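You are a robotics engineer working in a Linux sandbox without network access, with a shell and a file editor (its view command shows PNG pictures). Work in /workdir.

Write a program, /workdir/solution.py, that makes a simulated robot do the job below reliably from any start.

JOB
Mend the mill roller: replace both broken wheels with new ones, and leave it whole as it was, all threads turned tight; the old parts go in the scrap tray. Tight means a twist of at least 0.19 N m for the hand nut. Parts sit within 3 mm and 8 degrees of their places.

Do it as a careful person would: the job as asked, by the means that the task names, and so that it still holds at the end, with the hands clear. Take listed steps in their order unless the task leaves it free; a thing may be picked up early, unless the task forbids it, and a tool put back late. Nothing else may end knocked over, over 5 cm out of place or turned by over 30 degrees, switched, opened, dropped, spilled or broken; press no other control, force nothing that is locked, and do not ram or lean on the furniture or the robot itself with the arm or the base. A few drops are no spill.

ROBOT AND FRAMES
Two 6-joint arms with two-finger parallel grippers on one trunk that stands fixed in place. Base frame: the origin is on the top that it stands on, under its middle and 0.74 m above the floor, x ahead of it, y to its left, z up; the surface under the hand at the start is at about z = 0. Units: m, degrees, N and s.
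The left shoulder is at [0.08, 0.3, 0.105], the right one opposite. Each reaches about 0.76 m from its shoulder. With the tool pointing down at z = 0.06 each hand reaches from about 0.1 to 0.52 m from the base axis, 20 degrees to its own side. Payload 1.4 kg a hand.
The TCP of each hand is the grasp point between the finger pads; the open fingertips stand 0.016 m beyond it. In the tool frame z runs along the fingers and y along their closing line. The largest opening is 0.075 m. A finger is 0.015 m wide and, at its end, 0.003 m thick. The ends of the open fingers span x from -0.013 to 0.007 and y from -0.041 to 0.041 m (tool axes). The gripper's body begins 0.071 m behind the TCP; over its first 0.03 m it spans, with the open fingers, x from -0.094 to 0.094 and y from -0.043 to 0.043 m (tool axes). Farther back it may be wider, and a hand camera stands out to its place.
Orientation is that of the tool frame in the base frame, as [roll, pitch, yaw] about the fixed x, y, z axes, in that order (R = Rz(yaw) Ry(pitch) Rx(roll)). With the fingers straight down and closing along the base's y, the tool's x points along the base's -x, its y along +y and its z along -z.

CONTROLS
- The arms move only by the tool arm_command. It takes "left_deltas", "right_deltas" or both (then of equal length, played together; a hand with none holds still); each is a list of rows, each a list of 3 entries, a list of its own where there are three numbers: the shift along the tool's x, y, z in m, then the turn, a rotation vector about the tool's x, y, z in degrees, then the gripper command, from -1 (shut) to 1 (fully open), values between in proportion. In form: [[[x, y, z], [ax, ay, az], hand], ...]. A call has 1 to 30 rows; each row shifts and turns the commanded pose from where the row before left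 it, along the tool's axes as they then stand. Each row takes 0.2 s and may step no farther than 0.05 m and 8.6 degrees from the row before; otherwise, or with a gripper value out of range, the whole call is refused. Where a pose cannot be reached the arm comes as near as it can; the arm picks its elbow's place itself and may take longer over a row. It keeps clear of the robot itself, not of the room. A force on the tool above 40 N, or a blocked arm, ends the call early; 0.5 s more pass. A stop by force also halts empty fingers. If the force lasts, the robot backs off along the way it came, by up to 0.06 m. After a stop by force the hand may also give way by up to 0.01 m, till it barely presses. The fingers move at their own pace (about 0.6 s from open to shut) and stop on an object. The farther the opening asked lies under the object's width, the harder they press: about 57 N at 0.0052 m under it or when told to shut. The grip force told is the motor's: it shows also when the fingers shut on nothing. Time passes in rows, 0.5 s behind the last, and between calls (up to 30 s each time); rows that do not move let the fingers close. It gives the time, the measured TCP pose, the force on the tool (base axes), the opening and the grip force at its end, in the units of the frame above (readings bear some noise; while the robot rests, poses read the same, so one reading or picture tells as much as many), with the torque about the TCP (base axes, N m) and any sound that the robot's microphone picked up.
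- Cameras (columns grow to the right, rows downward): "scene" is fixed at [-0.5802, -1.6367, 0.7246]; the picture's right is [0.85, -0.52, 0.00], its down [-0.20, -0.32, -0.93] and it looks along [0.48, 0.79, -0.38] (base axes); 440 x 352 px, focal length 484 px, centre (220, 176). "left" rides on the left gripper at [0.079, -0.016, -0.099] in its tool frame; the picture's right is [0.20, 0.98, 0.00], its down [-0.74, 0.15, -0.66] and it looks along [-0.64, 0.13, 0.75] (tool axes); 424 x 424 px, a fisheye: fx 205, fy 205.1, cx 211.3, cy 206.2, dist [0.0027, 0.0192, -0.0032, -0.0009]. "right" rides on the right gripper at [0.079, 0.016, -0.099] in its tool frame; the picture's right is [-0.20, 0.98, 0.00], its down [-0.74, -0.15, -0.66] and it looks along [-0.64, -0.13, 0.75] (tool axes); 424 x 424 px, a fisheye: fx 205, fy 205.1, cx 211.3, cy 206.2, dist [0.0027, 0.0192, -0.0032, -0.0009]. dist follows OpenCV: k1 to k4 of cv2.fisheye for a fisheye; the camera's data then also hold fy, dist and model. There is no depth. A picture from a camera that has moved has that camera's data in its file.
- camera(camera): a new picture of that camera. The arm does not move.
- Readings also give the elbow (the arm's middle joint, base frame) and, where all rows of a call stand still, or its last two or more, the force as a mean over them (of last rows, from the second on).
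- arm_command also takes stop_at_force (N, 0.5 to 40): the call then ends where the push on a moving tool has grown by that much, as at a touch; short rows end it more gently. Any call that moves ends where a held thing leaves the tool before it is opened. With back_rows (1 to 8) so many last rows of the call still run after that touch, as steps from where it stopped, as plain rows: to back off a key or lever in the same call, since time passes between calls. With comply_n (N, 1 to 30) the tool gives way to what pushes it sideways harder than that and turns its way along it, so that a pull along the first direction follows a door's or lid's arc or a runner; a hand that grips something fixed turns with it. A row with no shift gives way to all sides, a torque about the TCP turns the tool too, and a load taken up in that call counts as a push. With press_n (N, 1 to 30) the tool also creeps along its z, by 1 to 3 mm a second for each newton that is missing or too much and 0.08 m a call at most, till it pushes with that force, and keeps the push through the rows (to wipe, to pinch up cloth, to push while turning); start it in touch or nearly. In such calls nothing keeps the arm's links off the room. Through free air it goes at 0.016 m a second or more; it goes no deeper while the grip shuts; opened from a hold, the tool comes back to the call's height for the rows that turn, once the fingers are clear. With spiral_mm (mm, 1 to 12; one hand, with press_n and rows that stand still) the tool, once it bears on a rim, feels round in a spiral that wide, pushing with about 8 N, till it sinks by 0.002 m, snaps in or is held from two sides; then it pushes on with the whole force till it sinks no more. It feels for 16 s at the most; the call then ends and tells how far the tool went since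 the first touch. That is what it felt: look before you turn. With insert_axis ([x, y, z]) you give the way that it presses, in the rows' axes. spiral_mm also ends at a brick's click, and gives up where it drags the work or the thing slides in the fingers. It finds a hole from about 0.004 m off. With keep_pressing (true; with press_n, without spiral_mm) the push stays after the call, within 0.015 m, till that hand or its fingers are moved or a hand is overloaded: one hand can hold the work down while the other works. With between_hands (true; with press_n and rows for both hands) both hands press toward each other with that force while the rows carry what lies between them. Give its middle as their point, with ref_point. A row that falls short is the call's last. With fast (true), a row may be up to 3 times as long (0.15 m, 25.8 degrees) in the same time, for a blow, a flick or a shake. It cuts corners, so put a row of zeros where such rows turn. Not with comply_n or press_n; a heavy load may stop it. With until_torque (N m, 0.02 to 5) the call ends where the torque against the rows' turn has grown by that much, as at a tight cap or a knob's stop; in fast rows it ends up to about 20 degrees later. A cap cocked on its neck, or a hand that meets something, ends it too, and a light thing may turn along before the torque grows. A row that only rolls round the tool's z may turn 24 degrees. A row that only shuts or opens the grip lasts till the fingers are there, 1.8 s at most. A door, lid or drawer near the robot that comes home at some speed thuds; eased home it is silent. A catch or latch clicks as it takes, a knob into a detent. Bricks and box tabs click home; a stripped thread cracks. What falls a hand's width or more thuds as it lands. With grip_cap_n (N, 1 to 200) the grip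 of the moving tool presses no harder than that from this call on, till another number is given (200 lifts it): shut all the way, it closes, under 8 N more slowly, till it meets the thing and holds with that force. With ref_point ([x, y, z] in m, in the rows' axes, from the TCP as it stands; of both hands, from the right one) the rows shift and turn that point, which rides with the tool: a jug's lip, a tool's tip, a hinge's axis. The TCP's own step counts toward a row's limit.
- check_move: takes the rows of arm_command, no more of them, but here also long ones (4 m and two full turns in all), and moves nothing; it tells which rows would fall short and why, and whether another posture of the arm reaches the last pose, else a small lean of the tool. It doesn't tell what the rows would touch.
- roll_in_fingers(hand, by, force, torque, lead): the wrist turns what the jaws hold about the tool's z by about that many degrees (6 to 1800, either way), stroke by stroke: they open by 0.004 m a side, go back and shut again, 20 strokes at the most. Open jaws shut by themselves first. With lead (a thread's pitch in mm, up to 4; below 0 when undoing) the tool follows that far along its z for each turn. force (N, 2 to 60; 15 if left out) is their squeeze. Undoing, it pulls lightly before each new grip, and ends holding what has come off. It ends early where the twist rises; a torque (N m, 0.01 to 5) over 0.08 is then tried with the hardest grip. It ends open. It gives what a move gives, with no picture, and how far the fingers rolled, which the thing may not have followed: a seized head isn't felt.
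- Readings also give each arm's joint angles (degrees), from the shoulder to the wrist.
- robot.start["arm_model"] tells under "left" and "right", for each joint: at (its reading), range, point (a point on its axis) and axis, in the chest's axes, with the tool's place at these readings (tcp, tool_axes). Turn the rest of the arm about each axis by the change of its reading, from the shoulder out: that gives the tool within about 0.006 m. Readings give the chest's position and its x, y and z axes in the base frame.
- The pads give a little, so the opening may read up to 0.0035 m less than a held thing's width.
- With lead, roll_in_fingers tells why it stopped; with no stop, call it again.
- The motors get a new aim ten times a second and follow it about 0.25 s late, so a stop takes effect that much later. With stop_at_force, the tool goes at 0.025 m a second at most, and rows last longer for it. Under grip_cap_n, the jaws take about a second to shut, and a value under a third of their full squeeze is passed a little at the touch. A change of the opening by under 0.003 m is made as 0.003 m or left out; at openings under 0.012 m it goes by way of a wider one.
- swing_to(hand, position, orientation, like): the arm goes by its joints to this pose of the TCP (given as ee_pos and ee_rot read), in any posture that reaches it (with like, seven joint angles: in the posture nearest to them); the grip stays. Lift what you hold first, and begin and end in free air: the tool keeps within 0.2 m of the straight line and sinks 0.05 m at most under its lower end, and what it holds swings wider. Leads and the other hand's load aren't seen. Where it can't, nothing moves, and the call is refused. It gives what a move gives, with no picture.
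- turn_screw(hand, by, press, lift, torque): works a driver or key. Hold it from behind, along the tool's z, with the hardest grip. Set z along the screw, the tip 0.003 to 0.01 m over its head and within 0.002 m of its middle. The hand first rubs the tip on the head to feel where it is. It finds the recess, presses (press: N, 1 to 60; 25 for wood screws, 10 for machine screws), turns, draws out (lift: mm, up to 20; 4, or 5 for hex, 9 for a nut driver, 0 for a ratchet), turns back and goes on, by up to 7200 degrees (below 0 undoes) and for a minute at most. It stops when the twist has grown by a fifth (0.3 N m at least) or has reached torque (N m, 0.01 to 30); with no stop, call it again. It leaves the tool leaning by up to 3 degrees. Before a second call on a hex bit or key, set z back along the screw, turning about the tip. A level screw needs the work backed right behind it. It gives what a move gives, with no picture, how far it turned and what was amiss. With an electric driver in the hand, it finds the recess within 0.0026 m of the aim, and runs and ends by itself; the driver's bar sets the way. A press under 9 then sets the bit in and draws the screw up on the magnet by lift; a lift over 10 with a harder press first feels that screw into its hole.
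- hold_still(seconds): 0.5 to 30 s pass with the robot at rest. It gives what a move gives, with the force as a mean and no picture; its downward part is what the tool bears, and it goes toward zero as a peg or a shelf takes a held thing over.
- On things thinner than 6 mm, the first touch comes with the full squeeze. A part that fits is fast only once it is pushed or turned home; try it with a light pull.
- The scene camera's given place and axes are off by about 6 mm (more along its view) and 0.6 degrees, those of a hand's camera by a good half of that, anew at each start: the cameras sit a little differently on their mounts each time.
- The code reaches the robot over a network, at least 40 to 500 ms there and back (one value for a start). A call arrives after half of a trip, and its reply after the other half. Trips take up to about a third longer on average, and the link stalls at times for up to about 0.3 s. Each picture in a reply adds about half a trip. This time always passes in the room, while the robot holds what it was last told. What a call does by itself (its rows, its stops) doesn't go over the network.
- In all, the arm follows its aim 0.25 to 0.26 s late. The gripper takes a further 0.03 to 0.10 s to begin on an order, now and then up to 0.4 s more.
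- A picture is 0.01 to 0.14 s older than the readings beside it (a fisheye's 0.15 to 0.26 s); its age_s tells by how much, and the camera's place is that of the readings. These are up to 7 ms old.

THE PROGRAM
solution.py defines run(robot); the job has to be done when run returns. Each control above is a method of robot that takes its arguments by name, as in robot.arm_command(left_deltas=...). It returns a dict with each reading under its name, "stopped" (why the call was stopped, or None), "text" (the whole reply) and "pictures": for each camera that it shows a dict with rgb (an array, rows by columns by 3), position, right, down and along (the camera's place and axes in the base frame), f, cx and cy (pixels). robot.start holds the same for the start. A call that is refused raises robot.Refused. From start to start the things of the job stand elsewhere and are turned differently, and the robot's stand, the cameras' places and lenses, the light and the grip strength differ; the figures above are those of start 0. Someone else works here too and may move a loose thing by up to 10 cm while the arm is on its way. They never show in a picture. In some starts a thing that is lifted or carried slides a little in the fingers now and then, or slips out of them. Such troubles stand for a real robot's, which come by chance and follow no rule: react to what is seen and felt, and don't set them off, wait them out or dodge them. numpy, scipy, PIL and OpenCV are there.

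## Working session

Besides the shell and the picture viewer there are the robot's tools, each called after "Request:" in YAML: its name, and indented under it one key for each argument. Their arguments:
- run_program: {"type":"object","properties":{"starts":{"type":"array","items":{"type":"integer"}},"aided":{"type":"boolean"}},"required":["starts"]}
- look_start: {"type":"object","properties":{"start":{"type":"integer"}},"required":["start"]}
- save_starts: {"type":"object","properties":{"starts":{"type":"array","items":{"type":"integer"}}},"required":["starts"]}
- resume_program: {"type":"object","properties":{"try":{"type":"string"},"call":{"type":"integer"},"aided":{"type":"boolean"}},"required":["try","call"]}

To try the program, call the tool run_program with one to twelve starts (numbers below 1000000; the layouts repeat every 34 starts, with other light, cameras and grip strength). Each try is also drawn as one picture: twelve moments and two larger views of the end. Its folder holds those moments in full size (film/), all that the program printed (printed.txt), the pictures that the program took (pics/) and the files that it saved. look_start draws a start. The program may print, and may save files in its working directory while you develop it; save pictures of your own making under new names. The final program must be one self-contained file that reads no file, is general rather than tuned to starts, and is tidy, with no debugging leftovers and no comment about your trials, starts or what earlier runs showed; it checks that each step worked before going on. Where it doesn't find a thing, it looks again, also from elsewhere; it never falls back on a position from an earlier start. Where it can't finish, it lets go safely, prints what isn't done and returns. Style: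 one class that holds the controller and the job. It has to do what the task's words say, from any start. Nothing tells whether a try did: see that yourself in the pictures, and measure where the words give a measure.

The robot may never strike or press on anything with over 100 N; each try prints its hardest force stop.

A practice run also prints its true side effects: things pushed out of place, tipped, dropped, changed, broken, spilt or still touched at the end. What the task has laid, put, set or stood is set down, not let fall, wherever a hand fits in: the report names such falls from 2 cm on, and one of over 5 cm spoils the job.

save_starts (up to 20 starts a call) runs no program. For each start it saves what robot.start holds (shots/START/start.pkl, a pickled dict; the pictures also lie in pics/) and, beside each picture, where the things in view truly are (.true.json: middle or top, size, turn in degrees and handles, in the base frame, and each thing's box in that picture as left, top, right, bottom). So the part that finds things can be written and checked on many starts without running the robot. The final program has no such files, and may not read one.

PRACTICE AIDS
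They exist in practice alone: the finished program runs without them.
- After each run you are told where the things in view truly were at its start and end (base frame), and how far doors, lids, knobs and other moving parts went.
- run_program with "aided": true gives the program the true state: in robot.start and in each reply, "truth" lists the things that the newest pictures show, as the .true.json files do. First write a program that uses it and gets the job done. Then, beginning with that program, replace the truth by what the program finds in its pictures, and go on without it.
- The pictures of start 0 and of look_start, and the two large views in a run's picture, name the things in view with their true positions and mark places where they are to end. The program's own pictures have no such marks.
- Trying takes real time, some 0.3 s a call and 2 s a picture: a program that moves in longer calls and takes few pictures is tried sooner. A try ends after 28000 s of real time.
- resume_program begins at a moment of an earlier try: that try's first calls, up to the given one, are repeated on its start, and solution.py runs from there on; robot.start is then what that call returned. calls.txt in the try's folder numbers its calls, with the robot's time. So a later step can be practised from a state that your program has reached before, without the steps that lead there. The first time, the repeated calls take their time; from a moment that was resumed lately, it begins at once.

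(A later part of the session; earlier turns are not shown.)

```bash
cd /workdir && cat src/d_space.py src/e_motion.py
```

```text
# ---------------------------------------------------------------- the chart of the table top

CELL = 0.004
REACH = 0.68
# A lower camera may see the table under an overhanging thing.
HIGH_UP = 0.28


def new_chart(centre):
    """What was last seen at each cell of the table's plane and from where, and what was hidden from high up."""
    side = around(REACH, CELL)
    cells = (grid(side, side, [0.0]) + centre).reshape(len(side), len(side), 3)
    seen, roofed = np.zeros((2, len(side), len(side)), bool)
    return SimpleNamespace(cells=cells, tint=0 * cells, eyes=cells + UP, seen=seen, roofed=roofed)


def chart_value(chart, layer, points):
    index = np.rint((points[..., :2] - chart.cells[0, 0, :2]) / CELL).astype(int).clip(0, len(layer) - 1)
    return layer[index[..., 0], index[..., 1]]


def lifted_cells(chart, where, height):
    """Where the things that were seen at these cells lie, if they are this high."""
    cells, eyes = chart.cells[where], chart.eyes[where]
    return cells + (eyes - cells) * height / eyes[..., 2:]


def disc(radius):
    return (np.linalg.norm(grid(*[around(radius, CELL)] * 2), axis=1) <= radius).reshape(-1, len(around(radius, CELL)))


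def note_view(chart, view, wood, hiders):
    """Enters a picture; hiders are the upright cylinders (centre, radius, bottom, top) in the way."""
    eye = view.camera[0]
    shown = np.linalg.norm(chart.cells - eye, axis=-1) < 2.5 * eye[2]
    shown[shown] = within(view.usable, pixels(view, view.camera, chart.cells[shown]))
    for centre, *size in hiders:
        shown[shown] = ~behind(eye, chart.cells[shown], *size, centre[:2])
    chart.tint[shown] = sample(tints(view, wood), pixels(view, view.camera, chart.cells[shown]))
    chart.eyes[shown] = eye
    chart.seen |= shown
    if eye[2] > HIGH_UP:
        chart.roofed[shown] = ~is_table(chart.tint[shown]) & ~is_red(chart.tint[shown])


def update_distances(chart, known):
    """Each cell's distance from anything but bare table, and from big things that aren't known."""
    other = ndimage.binary_opening(chart.seen & ~is_table(chart.tint), np.ones((2, 2)))
    chart.bare = CELL * ndimage.distance_transform_edt(chart.seen & ~other)
    strange = (other & ~is_red(chart.tint) | ndimage.binary_opening(chart.roofed, np.ones((2, 2)))) & ~known
    core = CELL * ndimage.distance_transform_edt(strange) > 0.04
    big = ndimage.binary_dilation(core, np.ones((3, 3)), 18, strange)
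    chart.open = CELL * ndimage.distance_transform_edt(~big) if big.any() else np.ones(big.shape)


def patches(chart, kind, known):
    """The places where the chart shows a lone patch of this part's colour and size, the likeliest first."""
    counted = chart.seen & (~known | is_blue(chart.tint) | is_yellow(chart.tint))
    inner, margin, outer = (disc(kind.radius + more) for more in (0, 0.018, 0.034))
    outer &= ~np.pad(margin, (len(outer) - len(margin)) // 2)

    def share(mask, kernel, least):
        hits, total = (cv2.filter2D(layer.astype(np.float32), -1, kernel.astype(np.float32))
                       for layer in (counted & mask, counted))
        return hits / np.maximum(total, least * kernel.sum())

    background = share(is_table(chart.tint) | is_red(chart.tint), outer, 0.3)
    score = cv2.GaussianBlur(share(kind.colour(chart.tint), inner, 0.7) + background - 1, (0, 0), 1)
    peaks = (score == ndimage.maximum_filter(score, 13)) & (score > 0.25) & (chart.open > 0)
    return list(lifted_cells(chart, peaks, 0.6 * kind.height)[np.argsort(-score[peaks])])


def tray_pose(chart):
    labels, count = ndimage.label(ndimage.binary_opening(chart.seen & is_red(chart.tint), np.ones((2, 2))))
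    for label in range(1, count + 1):
        if (labels == label).sum() * CELL ** 2 > 0.01:
            foot, rim = (cv2.convexHull((lifted_cells(chart, labels == label, height)[:, :2] / MM).astype(np.float32))
                         for height in (0, TRAY[2]))
            middle, size, yaw = cv2.minAreaRect(cv2.intersectConvexConvex(foot, rim)[1])
            if np.abs(MM * np.sort(size)[::-1] - 2 * np.array(TRAY[:2])).max() < 0.02:
                return level_pose(MM * np.array(middle), yaw + 90 * (size[0] < size[1]))
    return None


def hopper_pose(views, wood, centre):
    """The hopper has the table's colour; it is known by its rim, a square brighter than all around it."""
    side, near = around(0.95, 2 * CELL), around(0.22, 2 * CELL)
    cells = (grid(side, side, [HOPPER[1]]) + centre).reshape(len(side), len(side), 3)
    spots = [pixels(view, view.camera, cells) for view in views]
    shown = np.array([within(view.usable, uv) for view, uv in zip(views, spots)])[..., None]
    tint = (shown * [sample(tints(view, wood), uv) for view, uv in zip(views, spots)]).sum(0) / shown.sum(0).clip(1)
    wooden = (np.abs(tint[..., :2]).max(-1) < 0.2) & (tint[..., 2] > -0.6) & shown.any((0, -1))
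    bright = (tint[..., 2] - np.abs(tint[..., 1])).clip(-1, 0.5)
    best = 0.14, None
    for yaw in range(0, 90, 4):
        beyond = [(grid(near, near, [0]) @ about_z(yaw + quarter))[:, 0].reshape(len(near), -1) - HOPPER[0]
                  for quarter in range(0, 360, 90)]
        steps = [-np.sign(beyond[k]) * (np.abs(beyond[k]) < 0.025) * (np.maximum(beyond[k - 1], beyond[k - 3]) < -0.02)
                 for k in range(4)]
        inside = np.max(beyond, 0) < -0.01
        score = (np.min([cv2.filter2D(bright, -1, 2 * step / np.abs(step).sum()) for step in steps], 0)
                 - 2 * cv2.filter2D(1.0 - wooden, -1, inside / inside.sum()))
        if score.max() > best[0]:
            best = score.max(), level_pose(cells.reshape(-1, 3)[score.argmax()], yaw)
    return best[1]


# ---------------------------------------------------------------- room for the arm

# Spheres (x, y, z, radius in mm, tool axes) that cover a shut finger and the rest of the hand.
FINGER_SPHERES = MM * np.array([[4, 2, 14, 2], [-4, 2, 14, 2], [2, 3, 2, 4], [-14, 2, 2, 3], [0, 4, -12, 6],
                                [-26, 3, -12, 4], [-2, 8, -28, 8], [-38, 4, -26, 5], [-4, 14, -48, 11],
                                [-28, 8, -48, 11], [-50, 4, -44, 8], [-4, 14, -64, 11]])
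BODY_SPHERES = MM * np.array([*([x, y, -86, 18] for x in (-79, -50, -20, 10, 35) for y in (-28, 0, 28)),
                              [-44, 0, -125, 45], [-44, 0, -170, 45], [45, 0, -125, 20], [72, 0, -150, 30]])
# The robot keeps the line of its upper arm out of a sphere round the right hand's camera and one round
# each shut finger's drive, and the line of its foot out of one round each finger.
CAMERA_ZONE, DRIVE_ZONE, FINGER_ZONE = MM * np.array([[73, 20, -146, 78], [-9, 7, -59, 71], [-6, -2, -15, 66]])
FOOT_LINE = MM * np.linspace([0, -68, 39], [0, 68, 39], 9)
CAMERA_RADIUS = 0.022
LINK_RADIUS = 0.04
WRIST_MOTOR = np.array([0.068, 0.0, -0.068])
# How far an unknown thing may overhang its foot, by height; none stands higher than the last one.
OVERHANG = ((0.0, 0.14, 0.16, 0.2, 0.27, 0.3), (0.0, 0.07, 0.07, 0.0, 0.0, -0.1))


def link_points(hand, q):
    """The middles of the spheres that cover the arm's links and the motor that juts out from its wrist."""
    shoulder, elbow, wrist, _ = arm_chain(hand, q)
    motor = wrist + about_z(INWARD[hand] * q[0]) @ about_y(q[1] + q[2] + q[3] - 180) @ WRIST_MOTOR
    return np.array([*np.linspace(shoulder, elbow, 5)[3:], *np.linspace(elbow, wrist, 4)[1:], motor])


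def own_clearance(hand, q, gap):
    """How far the hand is from where the robot would stop it, to keep it clear of its own arm."""
    shoulder, elbow, _, (tcp, axes) = arm_chain(hand, q)
    upper_arm = np.linspace(shoulder, elbow, 14)
    pairs = [(CAMERA_ZONE * [1, INWARD[hand], 1, 1], upper_arm)]
    pairs += [((zone + [0, gap / 2, 0, 0]) * [1, side, 1, 1], line) for side in (-1, 1)
              for zone, line in ((DRIVE_ZONE, upper_arm), (FINGER_ZONE, FOOT[hand] + FOOT_LINE))]
    return min(np.linalg.norm(tcp + axes @ zone[:3] - line, axis=1).min() - zone[3] for zone, line in pairs)


def edge_risk(point):
    """Grows toward the table's edge, at which the robot stands; what falls there may roll off."""
    return (max(0, 0.22 - point[0]) / 0.06) ** 2


def block(pose, radius, top, half=(0.0, 0.0)):
    """An upright box with rounded corners that stands on the table."""
    return [*pose[0][:2], *pose[1][:2, 0], *half, radius, top]


def tray_walls(tray):
    return [block(compose(tray, level_pose(side * np.array(middle))), 0.002, TRAY[2], half) for side in (-1, 1)
            for middle, half in (((TRAY[0] - 0.002, 0), (0, TRAY[1])), ((0, TRAY[1] - 0.002), (TRAY[0], 0)))]


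def block_distances(points, blocks):
    """The distance of each point from the nearest of the blocks."""
    x, y, cosine, sine, half_x, half_y, radius, top = np.array(blocks).T
    dx, dy = points[:, :1] - x, points[:, 1:2] - y
    aside = np.hypot(np.maximum(np.abs(cosine * dx + sine * dy) - half_x, 0),
                     np.maximum(np.abs(cosine * dy - sine * dx) - half_y, 0)) - radius
    above = points[:, 2:] - top
    return np.where((aside > 0) & (above > 0), np.hypot(aside, above), np.maximum(aside, above)).min(1)


POLE = [block(level_pose((0, 0)), 0.052, 0.06), block(level_pose((0, 0)), 0.045, 0.11),
        block(level_pose((-0.07, 0)), 0.025, 1.0, (0.065, 0))]


# ---------------------------------------------------------------- the controller and the job

LIFT = 0.06
NEAREST = 0.125
SURVEYS = ((0.16, 0), (0.24, 15), (0.13, -15), (0.2, 0))
HOVER = STUD_TOP + 0.012
ENTRY = SHAFT_TOP + 0.004
REGRASP = 30
GRIP_FORCE = 40
NUT_FORCE = 30
PIVOT_FORCE = 6
ROLL_OVER = np.array([-0.035, 0, -0.02])
NUT_OPENING = 0.062
STROKES = 150
KNOCKS = 4
TIGHT = 0.45


class RollerRepair:
    """Does the job with one arm (self.hand), which it drives in true poses.

    A step that went wrong but can be tried again raises InterruptedError, one that can't RuntimeError.
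    """

    def __init__(self, robot):
        self.robot = robot
        self.readings = robot.start
        self.arms = {}
        for self.hand in HANDS:
            mount = compose(invert(self.reading()), camera_pose(robot.start["pictures"][self.hand]))
            self.arms[self.hand] = SimpleNamespace(gap=FULL_GAP, mount=mount, error=0 * ERROR_SPREAD)
        self.roller = self.tray = self.hopper = self.chart = self.wood = self.held = None
        self.parts = [new_part(kind, seat) for kind, seat in PILE]
        self.parts += [new_part(NEW_WHEEL, seat) for kind, seat in reversed(PILE) if kind is OLD_WHEEL]
        self.barred, self.mirages, self.knocks = [], [], 0

    # ------------------------------------------------------------ motion

    @property
    def arm(self):
        return self.arms[self.hand]

    def read(self, name):
        return np.array(self.readings[f"{self.hand}_{name}"])

    def reading(self):
        return self.read("ee_pos"), Rotation.from_euler("xyz", self.read("ee_rot"), degrees=True).as_matrix()

    def tool(self):
        """The tool's true pose, as far as the calibration knows it."""
        return true_tool(self.hand, joint_angles(self.hand, self.reading()), self.arm.error)

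    def motor_pose(self, pose):
        """What the readings show when the tool truly has this pose."""
        return arm_chain(self.hand, motor_angles(self.hand, pose, self.arm.error))[3]

    def rows(self, steps):
        grip = float(np.clip(2 * self.arm.gap / FULL_GAP - 1, -1, 1))
        return [[list(map(float, shift)), list(map(float, spin)), grip] for shift, spin in steps]

    def send(self, steps, **options):
        """Plays (shift, turn) steps with the present opening; tells why they were stopped, if so."""
        rows = self.rows(steps)
        for first in range(0, len(rows), 30):
            self.readings = self.robot.arm_command(**{f"{self.hand}_deltas": rows[first:first + 30]}, **options)
            stopped = self.readings["stopped"]
            if self.held and ("left the tool" in (stopped or "") or self.read("finger_gap") < 0.024):
                self.lose(self.held, "slipped out of the fingers")
            if stopped:
                return stopped
        return None

    def lose(self, part, how):
        """Notes that a part is not where it was thought to be, so that it will be looked for."""
        place = compose(self.tool(), part.hold)[0] if part is self.held else part.pose[0]
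        if not part.exact:
            self.mirages.append(place)
        self.held, part.pose, part.last_place = None, None, place * [1, 1, 0]
        part.kind = part.upright if part.kind.tilt else part.kind
        raise InterruptedError(f"the {part.kind.name} {how}")

    def path(self, poses, stride):
        """The poses, at most a stride apart, from the tool's present one through these."""
        corners = [self.tool(), *poses]
        return corners[:1] + [pose for ends in zip(corners, poses) for pose in sweep(self.hand, *ends, stride)]

    def steps(self, poses, stride=0.03):
        path = [self.reading()] + [self.motor_pose(pose) for pose in self.path(poses, stride)[1:]]
        moves = [compose(invert(before), after) for before, after in zip(path, path[1:])]
        return [(shift, turn_vector(spin)) for shift, spin in moves]

    def move(self, *poses, stride=0.03, rest=0):
        """Moves through the poses, then stands still for rest rows; backs out if something holds the arm."""
        path = self.path(poses, stride)
        stopped = self.send(self.steps(poses, stride) + [STILL] * rest)
        out_of_reach = any("out of reach" in key for key in self.readings)
        if stopped or apart(self.tool(), poses[-1])[0] > (0.008 if out_of_reach else 0.025):
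            self.barred.append(poses[-1])
            self.knocks += bool(stopped)
            if stopped or not out_of_reach:
                passed = path[:max(1, np.argmin([apart(self.tool(), pose)[0] for pose in path]))]
                self.send(self.steps(passed[:-7:-1], stride))
            if stopped and self.knocks >= KNOCKS:
                raise RuntimeError("the arm keeps meeting something")
            raise InterruptedError(stopped or "the arm does not get to a pose")

    def rise(self, pose, height, **options):
        """Goes straight up from a pose; on the last stretch the hand leans outward if its joints need that."""
        upright = [shifted(pose, (height - HOVER + ENTRY) * UP)] if height > HOVER - ENTRY else []
        self.move(*upright, self.eased(shifted(pose, height * UP)), **options)

    def settle(self, pose, tolerance=0.5 * MM, tries=3):
        """Takes out what friction and sag leave between the tool and the pose, unless something is in the way."""
        for _ in range(tries):
            distance, angle = apart(self.tool(), pose)
            if distance < tolerance and angle < tolerance / MM or np.linalg.norm(self.read("force")) > 16:
                break
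            self.move(pose, rest=1)

    def press(self, force, rows=8, poses=(), **options):
        """Creeps straight down until the tool bears on something with this force, also on its way through poses."""
        way = compose(invert(self.reading()), self.motor_pose(shifted(self.tool(), -0.02 * UP)))[0]
        axis = (way / np.linalg.norm(way)).tolist()
        self.send(self.steps(poses) + [STILL] * rows, press_n=force, insert_axis=axis, **options)

    def fingers(self, gap, force=200):
        self.arm.gap = min(gap, FULL_GAP)
        self.send([STILL] * 2, grip_cap_n=force)
        return float(self.read("finger_gap"))

    def eased(self, pose):
        """The pose, leaning outward by as little more as the arm's joints allow."""
        outward = about_z(azimuth(self.hand, pose[0]))
        poses = [(pose[0], outward @ about_y(-lean) @ outward.T @ pose[1]) for lean in range(0, 50, 2)]
        return max(poses, key=lambda leaning: min(4, joint_margin(motor_angles(self.hand, leaning, self.arm.error))))

    def perch(self, direction, radius, height, roll=0, lean=15):
        """A pose in the air, given round the arm's foot."""
        return self.eased((FOOT[self.hand] + about_z(direction) @ [radius, 0, height],
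                           about_z(direction) @ about_y(-lean) @ about_z(roll) @ POINT_DOWN))

    # ------------------------------------------------------------ keeping clear

    def flat_blocks(self):
        return POLE + [block(self.roller, 0.003, PLATE[2], PLATE[:2]),
                       *(block(level_pose(FOOT[hand]), 0.012, 0.005, (0.036, 0.1)) for hand in HANDS)]

    def blocks(self, spare=()):
        """The known obstacles, without the parts or the roller that are to be touched."""
        def counts(thing):
            return not any(thing is other for other in spare)

        blocks = self.flat_blocks()
        blocks += [block(level_pose(FOOT[hand]), *(0.052, 0.145) if hand == self.hand else (0.06, 1.0))
                   for hand in HANDS]
        if counts(self.roller):
            blocks += [block(self.roller, *size) for size in BARE_ROLLER]
        if self.tray is not None:
            blocks += tray_walls(self.tray)
        if self.hopper is not None:
            blocks += [block(self.hopper, 0.01, HOPPER[1], [HOPPER[0] - 0.015] * 2)]
        return blocks + [block(part.pose, part.kind.radius, part.pose[0][2] + part.kind.height) for part in self.parts
                         if part.pose is not None and part is not self.held and counts(part)
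                         and (counts(self.roller) or not self.is_mounted(part))]

    def is_mounted(self, part):
        return (part is not self.held and part.pose is not None
                and np.linalg.norm((part.pose[0] - self.roller[0])[:2]) < 0.008)

    def is_seated(self, part):
        return self.is_mounted(part) and part.pose[0][2] < part.seat + 0.004

    def risk(self, pose, blocks, gap=None, berth=0.025):
        """Grows as the arm comes near its joint limits, itself, known obstacles or big unknown things."""
        q = motor_angles(self.hand, pose, self.arm.error)
        margin = joint_margin(q)
        if margin < 1:
            return math.inf
        gap = self.read("finger_gap") if gap is None else gap
        finger = FINGER_SPHERES + [0, gap / 2, 0, 0]
        spheres = [[*self.arm.mount[0], CAMERA_RADIUS], *BODY_SPHERES, *finger, *finger * [1, -1, 1, 1]]
        if self.held:
            points = ring(self.held.kind.radius - 0.004, 8)[0] + 0.004 * UP
            spheres += [[*self.held.hold[0] + self.held.hold[1] @ point, 0.004] for point in points]
        spheres, links = np.array(spheres), link_points(self.hand, q)
        points = np.concatenate([pose[0] + spheres[:, :3] @ pose[1].T, links])
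        radii = np.r_[spheres[:, 3], [LINK_RADIUS] * len(links)]
        over_table = (points[:, 2] - radii)[:1 + len(BODY_SPHERES)].min()
        known = min((block_distances(points, blocks) - radii).min(), over_table)
        unknown = (chart_value(self.chart, self.chart.open, points) - radii
                   - np.interp(points[:, 2] - radii / 2, *OVERHANG)).min()
        own = own_clearance(self.hand, q, gap)
        barred = any(distance < 0.02 and angle < 12 for distance, angle in map(partial(apart, pose), self.barred))
        return (max(0, 8 - margin) ** 2 / 16 + (max(0, berth - known) / 0.01) ** 2 + max(0, 5 - known / MM) ** 2
                + max(0, 1 - unknown / 0.02) ** 2 + 4 * max(0, -4 - unknown / 0.01) ** 2
                + 2 * max(0, 2.5 - own / 0.01) ** 2 + 50 * barred + 1000 * (known < 0 or own < 0.003))

    def paced(self, poses, blocks):
        """The way through these poses, in short steps where there is little room: a fast arm strays from it."""
        path = self.path(poses, 0.03)
        strides = [0.01 if self.risk(pose, blocks) > 2 else 0.03 for pose in path]
        return [pose for k in range(1, len(path))
                for pose in sweep(self.hand, path[k - 1], path[k], min(strides[k - 1:k + 2]))]

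    def travel(self, goal, rest=2):
        """Goes to the goal by the quickest of the safe ways over a few poses above its ends and its middle."""
        nodes, blocks = [self.tool(), goal], self.blocks()
        for pose in nodes[:2]:
            direction, radius = azimuth(self.hand, pose[0]), np.linalg.norm((pose[0] - FOOT[self.hand])[:2])
            nodes += [shifted(pose, rise * UP) for rise in (0.05, 0.215 - pose[0][2]) if rise > 0.02]
            nodes += [self.perch(direction, reach, height)
                      for reach in (0.17, 0.3, min(radius, 0.42)) for height in (0.13, 0.235)]
        direct = self.path([goal], 0.01)
        halfway = direct[len(direct) // 2]
        nodes += [self.eased(shifted(halfway, (height - halfway[0][2]) * UP)) for height in (0.13, 0.215)]
        nodes = nodes[:2] + [pose for pose in nodes[2:] if self.risk(pose, blocks) < 1000]

        def least(a, b):
            distance, angle = apart(nodes[a], nodes[b])
            return max(distance / 0.03, angle / 7.5)

        queue, done = [(0.0, 0.0, True, [0])], set()
        while queue:
            _, cost, checked, path = heapq.heappop(queue)
            if path[-1] in done:
                continue
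            if not checked:
                poses = sweep(self.hand, nodes[path[-2]], nodes[path[-1]], 0.02)
                cost += sum(0.67 + 2 * self.risk(pose, blocks, berth=0.04) for pose in poses) + 0.5
                cost += sum(2 * edge_risk(pose[0]) for pose in poses if self.held)
                if cost < math.inf:
                    heapq.heappush(queue, (cost + least(path[-1], 1), cost, True, path))
            elif path[-1] == 1:
                return self.move(*self.paced([nodes[index] for index in path[1:]], blocks), rest=rest)
            else:
                done.add(path[-1])
                for index in set(range(len(nodes))) - done:
                    bound = cost + least(path[-1], index) + least(index, 1)
                    heapq.heappush(queue, (bound, cost, False, path + [index]))
        raise InterruptedError("no way leads to a pose")

    def strain(self, pose, blocks, gap, lift):
        """How bad a place to work at this is, with the way up from it."""
        roll = wrap(heading_of(pose) - azimuth(self.hand, pose[0]))
        if abs(roll) > 115:
            return math.inf
        risks = [self.risk(shifted(pose, rise * UP), blocks, gap) for rise in (0, lift / 2, lift)]
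        return (roll / 40) ** 2 + risks[0] + max(risks[1:])
```

```bash
cd /workdir && head -c 29000 src/g_job.py
```

```text
    # ------------------------------------------------------------ taking and putting

    def shaft_lift(self, height):
        """How far a part has to stay level on its way from this height off the shaft."""
        return max(ENTRY - height, 0.02)

    def grasps(self, kind, pose, blocks, lift):
        """The strain of each way (heading, lean) to hold a part at this pose, the easiest first."""
        return sorted((cost + self.strain(grasp(kind, pose, *way), blocks, kind.opening, lift), *way)
                      for cost, *way in ways_to_hold(kind, pose, azimuth(self.hand, pose[0])))

    def mountings(self, part, hold):
        """The strain of each tool pose that seats a part which is held like this, the easiest first."""
        blocks, gap = self.blocks([self.roller, part]), part.kind.opening
        tools = [compose(level_pose(self.roller[0], yaw_of(self.roller) + quarter, part.seat), invert(hold))
                 for quarter in range(0, 360, 15 if part.kind is HAND_NUT else 90)]
        lift = self.shaft_lift(part.seat)
        return sorted(((self.strain(tool, blocks, gap, lift), tool) for tool in tools), key=lambda pair: pair[0])

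    def best_grasp(self, part, to_mount):
        """The heading and lean that suit both the part's place and, if it can be, the roller."""
        mounted = self.is_mounted(part)
        blocks = self.blocks([part, self.roller] if mounted else [part])
        lift = self.shaft_lift(part.pose[0][2]) if mounted else LIFT
        best = (math.inf,)
        for strain, heading, lean in self.grasps(part.kind, part.pose, blocks, lift):
            if strain >= best[0]:
                break
            if to_mount:
                hold = compose(invert(grasp(part.kind, part.pose, heading, lean)), part.pose)
                strain += min(self.mountings(part, hold)[0][0], REGRASP)
            best = min(best, (strain, heading, lean))
        if best[0] >= 1000:
            self.lose(part, "can't be reached")
        return best[1:]

    def seize(self, part, pose, lift):
        """Goes down to this grasp from above it, shuts the fingers on the part and lifts it."""
        kind = part.kind
        aim = shifted(pose, 0.0045 * UP) if kind.on_ledge else pose
        self.move(aim, stride=0.012, rest=1)
        self.settle(aim)
        if apart(self.tool(), aim)[0] > 0.004:
            self.barred.append(aim)
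        else:
            if kind.on_ledge:
                self.fingers(kind.width + kind.slack + 0.003)
                self.press(2, rows=5)
                part.pose = shifted(part.pose, np.clip((self.tool()[0] - pose[0])[2], -0.004, 0.004) * UP)
            if abs(self.fingers(0, GRIP_FORCE) - kind.width) < kind.slack:
                self.take(part)
            else:
                self.fingers(kind.opening)
        self.rise(pose, lift, stride=0.012, rest=1)
        if not self.held:
            self.lose(part, "was missed by the fingers")

    def take(self, part):
        """Notes how a part sits in the shut fingers, which have drawn it to their middle."""
        position, axes = compose(invert(self.tool()), part.pose)
        self.held, part.hold = part, (position * [1, 0, 1], axes)

    def take_off(self, part, to_mount):
        """Draws the topmost part off the shaft."""
        lift = HOVER - part.pose[0][2]
        pose = grasp(part.kind, part.pose, *self.best_grasp(part, to_mount))
        above = self.eased(shifted(pose, lift * UP))
        self.fingers(part.kind.opening)
        self.travel(above, rest=1)
        self.settle(above, MM)
        self.seize(part, pose, lift)

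    def pick(self, part, to_mount):
        """Takes a loose part, aiming by a picture from above it and another from close by.

        If they don't show it clearly, the next try will look from elsewhere.
        """
        self.fingers(part.kind.opening)
        lookouts = []
        for height in (LIFT, LIFT / 2):
            way = self.best_grasp(part, to_mount and part.exact and not part.kind.tilt)
            self.travel(shifted(grasp(part.kind, part.pose, *way), height * UP))
            view = self.note(self.look())
            lookouts.append(self.tool())
            pose = self.locate(view, part.kind, [part.pose], 0.006, 6) if part.exact else None
            if height == LIFT and (pose is None or pose[0][2] < -0.006):
                pose = self.locate_anew(view, part)
                self.fingers(part.kind.opening)
            if pose is None:
                self.barred += lookouts
                self.lose(part, "is not seen where it was")
            part.pose, part.exact = levelled(pose) if pose[1][2, 2] > 0.99 else pose, True
        self.seize(part, grasp(part.kind, part.pose, *way), LIFT)
        if part.kind.tilt and way[1] in TIPPING_LEANS:
            part.kind, part.hold = tipped(part.kind, part.hold, way[1])

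    def take_up(self, part, to_mount):
        if not self.is_mounted(part):
            self.pick(part, to_mount)
        elif part.kind is HAND_NUT:
            self.unscrew(part)
        else:
            self.take_off(part, to_mount)

    def let_go(self, height):
        """Opens the fingers round a part that stands at this height."""
        part, self.held = self.held, None
        part.pose, part.exact = levelled(compose(self.tool(), part.hold), height), not part.kind.tilt
        part.kind = part.upright if part.kind.tilt else part.kind
        self.fingers(float(self.read("finger_gap")) + 0.014)

    def easiest_tool(self, place):
        """The strain and tool pose of the easiest way to stand the held part at this place.

        A fallen nut is laid across the arm's reach, where the wrist can lean far to take it again.
        """
        kind, hold, blocks = self.held.kind, self.held.hold, self.blocks()
        usual = azimuth(self.hand, place) - heading_of(compose(level_pose(place), invert(hold)))
        options, fallen_nut = [], kind.tilt and kind.colour is is_blue
        for roll in (-85, 85) if fallen_nut else around(90, 15):
            pose = place, about_z(usual + roll)
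            tool = compose(pose, invert(hold))
            strain = self.strain(tool, blocks, kind.opening, LIFT)
            if fallen_nut:
                strain += self.grasps(kind, pose, blocks, LIFT)[0][0]
            elif kind.tilt:
                strain += self.risk(shifted(tool, pose[1] @ ROLL_OVER), blocks, kind.opening)
            options.append((strain, tool))
        return min(options, key=lambda option: option[0])

    def roll_over(self):
        """Lays a disc that stands on its edge flat on the table; it pivots between the lightly shut fingers."""
        self.fingers(0, PIVOT_FORCE)
        way = ROLL_OVER[0] * compose(self.tool(), self.held.hold)[1][:, 0]
        self.press(6, poses=[shifted(self.tool(), share * way) for share in np.linspace(0, 1, 16)])

    def set_down(self, tool, floor):
        self.move(shifted(tool, 0.009 * UP), stride=0.015, rest=1)
        self.settle(shifted(tool, 0.009 * UP), 2 * MM, 1)
        self.press(4)
        if self.held.kind.tilt == 90 and self.held.upright.upturned:
            self.roll_over()
        self.let_go(floor)
        self.rise(self.tool(), 0.05)

    def is_free(self, place):
        others = [part.pose[0] for part in self.parts if part.pose is not None and part is not self.held]
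        return (chart_value(self.chart, self.chart.bare, place) > self.held.kind.radius + 0.018
                and all(np.linalg.norm((place - other)[:2]) > 0.085 for other in others))

    def remoteness(self, place):
        """Grows as a place lies far from the roller or from easy reach, or near the table's edge."""
        radius = np.linalg.norm(place - FOOT[self.hand])
        aside = azimuth(self.hand, place) - azimuth(self.hand, self.roller[0])
        return ((radius - 0.27) / 0.06) ** 2 + (aside / 50) ** 2 + edge_risk(place)

    def park(self):
        """Stands the held part on a bare piece of the table; a hand that leans far stays before the arm."""
        fan = grid(around(100 if self.held.kind.tilt else 130, 5), np.arange(0.18, 0.46, 0.02))
        places = [FOOT[self.hand] + about_z(direction) @ [radius, 0, 0] for direction, radius in fan]
        for _ in range(6):
            best = (math.inf,)
            for place in sorted(places, key=self.remoteness):
                cost = self.remoteness(place)
                if cost < best[0] and self.is_free(place):
                    strain, tool = self.easiest_tool(place)
                    crowding = max(0, 1 - chart_value(self.chart, self.chart.bare, place) / 0.07) * 4
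                    best = min(best, (cost + 2 * strain + crowding, place, tool), key=lambda option: option[0])
            if best[0] >= 1000:
                self.survey(0.2, 15)
                continue
            _, place, tool = best
            self.travel(shifted(tool, LIFT * UP))
            self.note(self.look())
            if self.is_free(place):
                return self.set_down(tool, 0.0)
        raise RuntimeError("there is no room on the table")

    def scrap(self):
        """Lays the held wheel in the empty half of the tray."""
        for survey in SURVEYS:
            if self.tray is not None:
                halves = [self.tray[0] + side * 0.035 * self.tray[1][:, 0] + TRAY_FLOOR * UP for side in (-1, 1)]
                options = [(*self.easiest_tool(place), place) for place in halves if self.is_tray_floor(place)]
                if options:
                    _, tool, place = min(options, key=lambda option: option[0])
                    self.travel(shifted(tool, LIFT * UP))
                    self.note(self.look())
                    if self.is_tray_floor(place):
                        return self.set_down(tool, TRAY_FLOOR)
            self.survey(*survey)
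        raise RuntimeError("no room in the scrap tray was found")

    def is_tray_floor(self, place):
        points = place + np.concatenate([ring(radius, 16)[0] for radius in (0.012, 0.02, 0.03)])
        return is_red(chart_value(self.chart, self.chart.tint, points)).mean() > 0.8

    def is_in_tray(self, part):
        return self.tray is not None and (np.abs(compose(invert(self.tray), part.pose)[0][:2]) < TRAY[:2]).all()

    def hover_over_shaft(self, part, doubted):
        """Holds the part over the shaft; False if it has to be taken anew.

        The hold as it was taken is truer than its picture, unless that differs much or the hold is doubted.
        A part that can't be made out in the fingers is taken anew once, and then put on by feel.
        """
        for _ in range(3):
            strain, seated = self.mountings(part, part.hold)[0]
            if strain >= REGRASP:
                return False
            self.travel(self.eased(shifted(seated, (HOVER - part.seat) * UP)))
            hold = self.seen_hold(part)
            if hold is None:
                part.times_unseen += 1
                return part.times_unseen > 1
            distance, angle = apart(hold, part.hold)
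            if distance < 0.0035 and angle < 6 and not doubted:
                return True
            part.hold, doubted = hold, False
        return False

    def height_of(self, part):
        return compose(self.tool(), part.hold)[0][2]

    def slide_on(self, part):
        """Slides the held part down the shaft to its seat; False if it has to be taken anew."""
        for twist in (0, 3, -3):
            if not self.hover_over_shaft(part, twist != 0):
                return False
            seated = swung(self.mountings(part, part.hold)[0][1], self.roller[0], twist)
            self.settle(shifted(seated, (HOVER - 0.006 - part.seat) * UP), 0.8 * MM)
            over_square = shifted(seated, (ENTRY - part.seat) * UP)
            self.move(over_square, stride=0.008, rest=1)
            self.settle(over_square, tries=2)
            self.press(6, rows=10)
            if self.height_of(part) > SHAFT_TOP - 0.005:
                self.press(8, rows=4, spiral_mm=3)
            if self.height_of(part) < SHAFT_TOP - 0.005:
                if self.height_of(part) > part.seat + 0.008:
                    self.send(self.steps([shifted(seated, 0.005 * UP)], 0.005) + [STILL], stop_at_force=15)
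                self.press(6)
                if self.height_of(part) < part.seat + 0.003:
                    self.leave_seated(part)
                    return True
            self.rise(self.tool(), HOVER - self.height_of(part), stride=0.012)
        return False

    def leave_seated(self, part):
        """Lets the part go on its seat, and checks in a picture that it stays there."""
        beneath = max(filter(self.is_seated, self.parts), key=lambda other: other.seat, default=None)
        self.let_go(part.seat)
        part.pose = levelled(self.roller, part.seat)
        self.rise(self.tool(), HOVER - part.seat, stride=0.02, rest=2)
        view = self.look()
        if beneath and beneath.kind is RING and has_sunk(view, part.kind, part.pose):
            part.pose = levelled(self.roller, beneath.seat)
            self.lose(beneath, f"is missing under the {part.kind.name}")
        if share_on_shaft(view, self.wood, part.kind, part.pose) < 0.15:
            self.lose(part, "is not seen on its seat")

    # ------------------------------------------------------------ the hand nut

    def free_swing(self, tool, rise):
        """The widest range of headings through which this tool pose can be swung round the shaft."""
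        blocks = self.blocks([self.roller])
        headings = azimuth(self.hand, self.roller[0]) + around(85, 2.5)
        poses = [swung(tool, self.roller[0], heading - heading_of(tool)) for heading in headings]
        free = [max(self.risk(shifted(pose, lift * UP), blocks, NUT_OPENING) for lift in (0, rise)) < 4
                for pose in poses]
        return max((headings[run][[0, -1]] for run in ndimage.find_objects(ndimage.label(free)[0])),
                   key=np.ptp, default=headings[[0, 0]])

    def nut_range(self):
        """The lean and the headings between which the hand can best turn the nut."""
        options = []
        for lean in LEANS[LEANS.index(10):]:
            swings = [self.free_swing(grasp(HAND_NUT, level_pose(self.roller[0], 0, NUT_SEAT), heading, lean), 0.015)
                      for heading in (0, 36)]
            low, high = max(swing[0] for swing in swings), min(swing[1] for swing in swings)
            options.append((high - low - 2 * abs(lean - 15), lean, low, high))
        _, lean, low, high = max(options)
        if high - low < 37:
            raise RuntimeError("there is no room to turn the hand nut")
        return lean, low, high

    def nut_grasp(self, nut, lean, near):
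        """The grasp whose heading is nearest to this one; the nut is held along a lobe or against one."""
        return grasp(HAND_NUT, nut.pose, near + wrap(yaw_of(nut.pose) - near, 36), lean)

    def swing(self, angle, lead=0.0):
        """The poses of the tool on its way round the shaft, along a thread of this lead."""
        return [shifted(swung(self.tool(), self.roller[0], part), part / 360 * lead * UP)
                for part in np.linspace(0, angle, 2 + int(abs(angle) / 7.2))[1:]]

    def sight_nut(self, nut):
        """Takes the nut's turn and height on its thread from a picture, and refines the shaft's place by it."""
        pose = self.locate(self.look(), HAND_NUT, [nut.pose], 0.0024, 18, (1, 1, 1.5, 0.5, 0.5, 5))
        if pose is not None:
            shift = 0.2 * (pose[0] - self.roller[0]) * [1, 1, 0]
            self.roller = shifted(self.roller, shift)
            for part in filter(self.is_mounted, self.parts):
                part.pose = shifted(part.pose, shift)
            nut.pose = level_pose(self.roller[0], yaw_of(pose), np.clip(pose[0][2], NUT_SEAT, STUD_TOP))

    def grip_nut(self, nut, lean, near):
        """Swings the open fingers round the nut to this heading or so, and shuts them on it."""
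        aim = self.nut_grasp(nut, lean, near)
        self.move(*self.swing(self.turn_left(heading_of(aim)))[:-1], aim, rest=2)
        self.sight_nut(nut)
        self.settle(self.nut_grasp(nut, lean, heading_of(aim)), 1.2 * MM, 2)
        if abs(self.fingers(0, NUT_FORCE) - HAND_NUT.width) > 0.005:
            self.leave_nut()
            self.lose(nut, "was missed by the fingers")

    def turn_nut(self, nut, angle, rest=0, **options):
        """Turns the gripped nut along its thread; tells why it was stopped, if so."""
        start = self.tool()
        stopped = self.send(self.steps(self.swing(angle, PITCH)) + [STILL] * rest, **options)
        turned = angle + wrap(heading_of(self.tool()) - heading_of(start) - angle)
        nut.pose = level_pose(self.roller[0], yaw_of(nut.pose) + turned, nut.pose[0][2] + turned / 360 * PITCH)
        return stopped

    def turn_left(self, heading):
        """The turn from the tool's heading to this one."""
        return wrap(heading - heading_of(self.tool()))

    def nut_is_free(self):
        """Pulls lightly at the gripped nut; if the thread holds, the hand comes back.

        If the first pull tells nothing, the wrist may be at its end, so the next ones may lean outward.
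        """
        start, pulled = self.tool()[0][2], 0.0
        for pull in (0.005, 0.004, 0.004):
            aim = shifted(self.tool(), pull * UP)
            self.send(self.steps([self.eased(aim) if pulled else aim]) + [STILL] * 2)
            pulled += pull
            risen, force = self.tool()[0][2] - start, -self.read("force")[2]
            if risen > 0.55 * pulled and force < 8:
                return True
            if risen < 0.65 * pulled and force > 8:
                break
        if risen > 0.005:
            return True
        self.move(shifted(self.tool(), -pulled * UP))
        return False

    def reach_nut(self, nut, lean):
        """Brings the open fingers down round the nut from above."""
        pose = self.nut_grasp(nut, lean, azimuth(self.hand, self.roller[0]))
        self.fingers(NUT_OPENING)
        if np.linalg.norm((self.tool()[0] - pose[0])[:2]) > 0.02:
            above = self.eased(shifted(pose, 0.035 * UP))
            self.travel(above)
            self.settle(above, MM)
            self.move(pose, stride=0.012)

    def leave_nut(self):
        self.fingers(NUT_OPENING)
        self.move(*self.swing(self.turn_left(azimuth(self.hand, self.roller[0]))))
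        self.rise(self.tool(), 0.04, stride=0.015)

    def unscrew(self, nut):
        lean, low, high = self.nut_range()
        self.reach_nut(nut, lean)
        for _ in range(STROKES):
            self.grip_nut(nut, lean, low + 18)
            self.turn_nut(nut, self.turn_left(high), rest=1)
            hold = compose(invert(self.tool()), nut.pose)
            if nut.pose[0][2] > NUT_SEAT + 0.005 and self.nut_is_free():
                nut.pose = compose(self.tool(), hold)
                self.take(nut)
                return self.rise(self.tool(), 0.015, stride=0.01)
            self.fingers(NUT_OPENING)
        raise RuntimeError("the hand nut does not come off")

    def start_thread(self, nut):
        """Sets the held nut on the stud and turns it until the thread holds it; it takes only when well centred."""
        for attempt, offset in enumerate([np.zeros(3), *ring(0.0015, 4)[0]]):
            if not self.hover_over_shaft(nut, attempt == 2):
                return False
            centre = self.roller[0] + offset
            level = compose(level_pose(centre, 0, STUD_TOP), invert(nut.hold))
            low, high = self.free_swing(level, 0.008)
            poses = [swung(level, centre, heading - heading_of(level))
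                     for heading in np.linspace(high, low, 2 + int((high - low) / 20))]
            self.move(shifted(poses[0], 0.008 * UP), rest=1)
            self.settle(shifted(poses[0], 0.004 * UP))
            self.press(4)
            for pose in poses[1:]:
                self.press(4, rows=2, poses=[shifted(pose, (self.tool()[0] - pose[0]) * UP)])
            nut.pose = level_pose(self.roller[0], yaw_of(compose(self.tool(), nut.hold)), STUD_TOP)
            if not self.nut_is_free():
                self.held = None
                return True
            self.rise(self.tool(), 0.004)
        return False

    def tighten(self, nut):
        """Runs the nut down its thread and turns it on until it takes well over the twist asked for."""
        lean, low, high = self.nut_range()
        self.reach_nut(nut, lean)
        running = [0.1]
        for _ in range(STROKES):
            self.grip_nut(nut, lean, high - 18)
            if not self.turn_nut(nut, self.turn_left(low), rest=1, until_torque=0.2):
                running.append(self.read("ft_torque")[2])
            elif nut.pose[0][2] < NUT_SEAT + 0.003:
                self.fingers(0)
                while self.turn_left(low) < -3:
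                    self.turn_nut(nut, -3, rest=2)
                    if self.read("ft_torque")[2] > max(np.median(running), 0.1) + TIGHT:
                        return self.leave_nut()
            self.fingers(NUT_OPENING)
        raise RuntimeError("the hand nut does not get tight")

    # ------------------------------------------------------------ the job

    def take_stock(self):
        """Looks over the table for the new wheels, the tray and whatever stands in the way."""
        self.survey(*SURVEYS[0])
        for part in self.parts:
            self.find(part)
        return True

    def remove(self, part):
        """Takes a part off the roller, and lays it in the tray or on the table."""
        broken = part.kind.colour is is_rusty
        if not self.held:
            self.find(part)
            if broken and self.is_in_tray(part):
                return True
            self.take_up(part, False)
        if broken:
            self.scrap()
            self.note(self.look())
            if self.is_tray_floor(part.pose[0]):
                self.lose(part, "is not in the tray")
        else:
            self.park()
        return True

    def mount(self, part):
        """Puts a part on the roller; if it had fallen over or doesn't go on, it is set down to be taken anew."""
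        self.find(part)
        if not self.is_seated(part):
            if not self.held:
                self.take_up(part, True)
            if part.kind.tilt or not (self.start_thread if part.kind is HAND_NUT else self.slide_on)(part):
                self.park()
                return False
        if part.kind is HAND_NUT:
            self.tighten(part)
        return True

    def build_up(self, parts):
        """Mounts the last of these parts; it has to come off again if one beneath it turns out to be missing."""
        *lower, top = parts
        if not all(map(self.is_seated, lower)):
            self.find(top)
            if self.is_mounted(top) or self.held is top:
                self.remove(top)
        return all(self.mount(part) for part in parts)

    def withdraw(self):
        """Sets down what is still held, and takes the hand up and away from the work."""
        if self.held:
            self.park()
        self.fingers(FULL_GAP)
        if self.roller is not None:
            self.travel(self.perch(azimuth(self.hand, self.roller[0]), 0.18, 0.28))
        return True

    def persist(self, step):
        """Tries a step until it tells that it is done; False if it can't be done."""
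        for _ in range(12):
            try:
                if step():
                    return True
            except (InterruptedError, self.robot.Refused) as trouble:
                print(f"Trying again: {trouble}")
            except RuntimeError as trouble:
                print(f"Giving up: {trouble}")
                break
        return False

    def mend(self):
        pile, new_wheels = self.parts[:len(PILE)], self.parts[len(PILE):]
        rebuilt = sorted([part for part in pile if part.kind is not OLD_WHEEL] + new_wheels, key=lambda part: part.seat)
        tasks = [("raise the arms", self.raise_arms), ("find the roller", self.find_roller),
                 ("find the new wheels", self.take_stock),
                 *((f"take off the {part.kind.name}", partial(self.remove, part)) for part in pile),
                 *((f"put on the {part.kind.name}", partial(self.build_up, rebuilt[:count]))
                   for count, part in enumerate(rebuilt, 1))]
        while tasks and self.persist(tasks[0][1]):
            del tasks[0]
        left = [name for name, _ in tasks] + ([] if self.persist(self.withdraw) else ["take the hand clear"])
        print(f"Not done: {', '.join(left)}." if left else "The roller is mended.")


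def run(robot):
    RollerRepair(robot).mend()
```

```bash
cd /workdir && tail -c +29001 src/g_job.py; cat src/f_seeing.py
```

```text
    # ------------------------------------------------------------ seeing

    def look(self):
        picture = self.robot.camera(camera=self.hand)["pictures"][self.hand]
        q = joint_angles(self.hand, compose(camera_pose(picture), invert(self.arm.mount)))
        view = SimpleNamespace(hand=self.hand, q=q, mount=self.arm.mount, gap=float(self.read("finger_gap")),
                               rgb=np.asarray(picture["rgb"], np.uint8), dist=np.array(picture["dist"]),
                               centre=np.array([picture["cx"], picture["cy"]]),
                               focal=np.array([picture["f"], picture["fy"]]))
        view.camera, view.usable = true_camera(view, self.arm.error), open_mask(view, self.arm.error)
        return view

    def look_from(self, pose):
        self.move(pose, rest=2)
        return self.look()

    def note(self, view):
        """Enters a picture in the chart, except where the roller, the robot or a held part hides the table."""
        hiders = [(self.roller[0], 0.034, 0, ROLLER_TOP), (np.zeros(2), 0.055, 0, 0.11),
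                  (np.array([-0.03, 0]), 0.05, 0, 0.3),
                  *((FOOT[hand], 0.055, 0, 0.16 if hand == self.hand else 0.3) for hand in HANDS)]
        if self.held:
            foot, kind = compose(self.tool(), self.held.hold)[0], self.held.kind
            hiders.append((foot, kind.radius + 0.004, foot[2] - 0.003, foot[2] + kind.height + 0.003))
        note_view(self.chart, view, self.wood, hiders)
        update_distances(self.chart, self.covered(self.flat_blocks()))
        return view

    def covered(self, blocks):
        return block_distances(self.chart.cells.reshape(-1, 3), blocks).reshape(self.chart.seen.shape) < 0

    def raise_arms(self):
        """Straight up first and with shut fingers: a hand may start close beside something tall."""
        for self.hand in HANDS:
            position = self.tool()[0]
            direction, radius = azimuth(self.hand, position), np.linalg.norm((position - FOOT[self.hand])[:2])
            self.fingers(0.015)
            self.move(*(self.perch(direction, radius, height, lean=0) for height in (0.18, 0.24, 0.3)), rest=1)
            self.move(self.perch(direction, 0.18, 0.3))
            self.fingers(FULL_GAP)
        return True

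    def stow(self):
        self.move(self.perch(azimuth(self.hand, self.tool()[0]), 0.2, 0.32),
                  self.perch(-45 * INWARD[self.hand], 0.28, 0.32))

    def find_roller(self):
        """Looks round with both hands for the hand nut, and calibrates the nearer arm above it."""
        for direction, radius, height in ((30, 0.17, 0.245), (65, 0.14, 0.245), (0, 0.14, 0.245), (100, 0.18, 0.245),
                                          (45, 0.28, 0.26), (-45, 0.2, 0.3)):
            for hand in HANDS[::-1]:
                self.hand = hand
                view = self.look_from(self.perch(direction * INWARD[hand], radius, height))
                for place, _ in seated_nuts(view, self.arm.error):
                    working, self.hand = sorted(HANDS, key=lambda side: np.linalg.norm(place - FOOT[side]))
                    if np.linalg.norm((place - FOOT[working])[:2]) < 0.42:
                        self.stow()
                        self.hand = working
                        if self.calibrate(place):
                            return True
        raise RuntimeError("the roller was not found")

    def calibrate(self, place):
        direction, radius = azimuth(self.hand, place), np.linalg.norm((place - FOOT[self.hand])[:2])
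        self.move(self.perch(direction, max(radius, 0.14), 0.245))
        views = [self.look_from(self.perch(direction + aside, max(radius + farther, NEAREST), height, roll, lean))
                 for aside, farther, height, roll, lean in (
                     (0, 0, 0.225, 0, 17), (0, 0, 0.225, 45, 19), (0, 0, 0.225, 70, 22), (0, 0.03, 0.225, 0, 15),
                     (0, 0, 0.225, -45, 19), (0, 0, 0.225, -70, 22), (-25, -0.06, 0.225, 0, 27),
                     (0, -0.05, 0.25, 0, 35), (25, -0.06, 0.225, 0, 27))]
        found = calibration([views[index] for index in (0, 1, 4, 3, 2, 5, 6, 7, 8)])
        if found is None:
            return False
        self.arm.error, self.roller, nut = found
        for part in self.parts[:len(PILE)]:
            part.pose = nut if part.kind is HAND_NUT else levelled(self.roller, part.seat)
        self.wood, self.chart = wood_colour(views, self.arm.error), new_chart(FOOT[self.hand])
        for view in views:
            view.camera, view.usable = true_camera(view, self.arm.error), open_mask(view, self.arm.error)
            self.note(view)
        return True

    def survey(self, radius, offset):
        """Looks over the table within reach, from the robot's middle outward, and then behind the roller."""
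        directions = [INWARD[self.hand] * (angle + offset) for angle in (110, 75, 40, 5, -30, -65)]
        views = [view for view in (self.look_over(direction, radius) for direction in directions) if view]
        if views and self.hopper is None:
            self.hopper = hopper_pose(views, self.wood, FOOT[self.hand])
        self.look_over(azimuth(self.hand, self.roller[0]), np.linalg.norm(self.roller[0] - FOOT[self.hand]) + 0.13)

    def look_over(self, direction, radius):
        """Charts the table from so far out, or from nearer in if something big stands there; None without room."""
        for reach in (*np.arange(radius, NEAREST, -0.02), NEAREST):
            pose = self.perch(direction, reach, 0.235)
            if chart_value(self.chart, self.chart.open, pose[0]) > 0.04:
                break
        if self.risk(pose, self.blocks()) >= 8:
            return None
        self.travel(pose)
        view = self.note(self.look())
        self.tray = tray_pose(self.chart) or self.tray
        return view

    def sightings(self, part, ignored=()):
        """Places before and beside the arm that look like this part and that no other part accounts for."""
        others = [other.pose[0] for other in self.parts if other.kind.colour is part.kind.colour
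                  and other.pose is not None and other is not part and other is not self.held]
        return [place for place in patches(self.chart, part.kind, self.covered(self.flat_blocks()))
                if np.linalg.norm(place - FOOT[self.hand]) < 0.62
                and -85 < INWARD[self.hand] * azimuth(self.hand, place) < 140
                and all(np.linalg.norm((place - other)[:2]) > 0.035 for other in [*others, *ignored])]

    def find(self, part):
        """Finds where a part lies, unless that is known: near its last place, else by looking round."""
        if part.pose is not None:
            return
        self.fingers(FULL_GAP)
        last = part.last_place
        if last is not None:
            if np.linalg.norm(last - self.roller[0]) < 0.16:
                part.pose, part.exact = self.seen_on_shaft(part), True
                if part.pose is not None:
                    return
            self.look_over(azimuth(self.hand, last), np.clip(np.linalg.norm(last - FOOT[self.hand]) - 0.08, 0.16, 0.36))
        for attempt, survey in enumerate((*SURVEYS, None)):
            places = self.sightings(part, self.mirages if attempt < 2 else ())
            near = [place for place in places if last is None or np.linalg.norm(place - last) < 0.15]
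            if near or places and attempt > 0:
                part.pose, part.exact = level_pose((near or places)[0], 0, PLATE[2]), False
                part.kind = FALLEN_WHEEL if part.kind is OLD_WHEEL else part.kind
                return
            if survey:
                self.survey(*survey)
        raise RuntimeError(f"a {part.kind.name} was not found")

    def locate(self, view, kind, poses, span, swing, spread=(3, 3, 3, 1, 1, 3)):
        """The exact pose of a part that lies within this span and this swing of one of the poses, or None."""
        shifts = grid(around(span, 1.2 * MM), around(span, 1.2 * MM), [0])
        fit = best_fit(view, kind.outline, poses, shifts, swing, spread, alike_turns(kind))
        return fit.pose if fit.share > 0.5 and fit.good > 20 else None

    def locate_anew(self, view, part):
        """The exact pose of a loose part whose place is known only roughly, or None; it may have fallen over."""
        places = [place for place in self.sightings(part) if np.linalg.norm(place - part.pose[0]) < 0.04]
        pose = level_pose((places or part.pose)[0])
        if part.kind.colour is is_blue:
            part.kind, pose = nut_posture(view, resting_poses(part.kind, pose, self.roller))
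        elif part.upright.upturned and part.last_place is not None:
            part.kind, pose = disc_posture(view, part.upright, resting_poses(part.kind, pose, self.roller))
        poses = resting_poses(part.kind, levelled(pose, 0.0), self.roller)
        return self.locate(view, part.kind, poses, 0.015, 6 if part.kind.tilt else part.kind.period / 2)

    def seen_hold(self, part):
        """How a picture shows the part to sit in the fingers, or None."""
        pose = held_pose(self.look(), part.kind, self.tool(), part.hold)
        return pose and compose(invert(self.tool()), pose)

    def seen_on_shaft(self, part):
        """The pose in which the part is seen on the shaft, on its seat or caught higher up, or None."""
        radius = np.linalg.norm(self.roller[0] - FOOT[self.hand])
        self.travel(self.perch(azimuth(self.hand, self.roller[0]), radius, 0.21))
        view, kind, seat = self.look(), part.kind, levelled(self.roller, part.seat)
        shifts = MM * grid(around(3, 1.5), around(3, 1.5), np.arange(0, (STUD_TOP - part.seat) / MM + 1, 2))
        fit = best_fit(view, kind.close_outline, [seat], shifts, kind.period / 2, (2, 2, 2, 2, 2, 3), alike_turns(kind))
        off_seat = kind is HAND_NUT or fit.pose[0][2] > part.seat + 0.011
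        if off_seat and fit.share > 0.45 and share_on_shaft(view, self.wood, kind, fit.pose) > 0.25:
            return levelled(fit.pose)
        return seat if kind is not HAND_NUT and share_on_shaft(view, self.wood, kind, seat) > 0.25 else None
```

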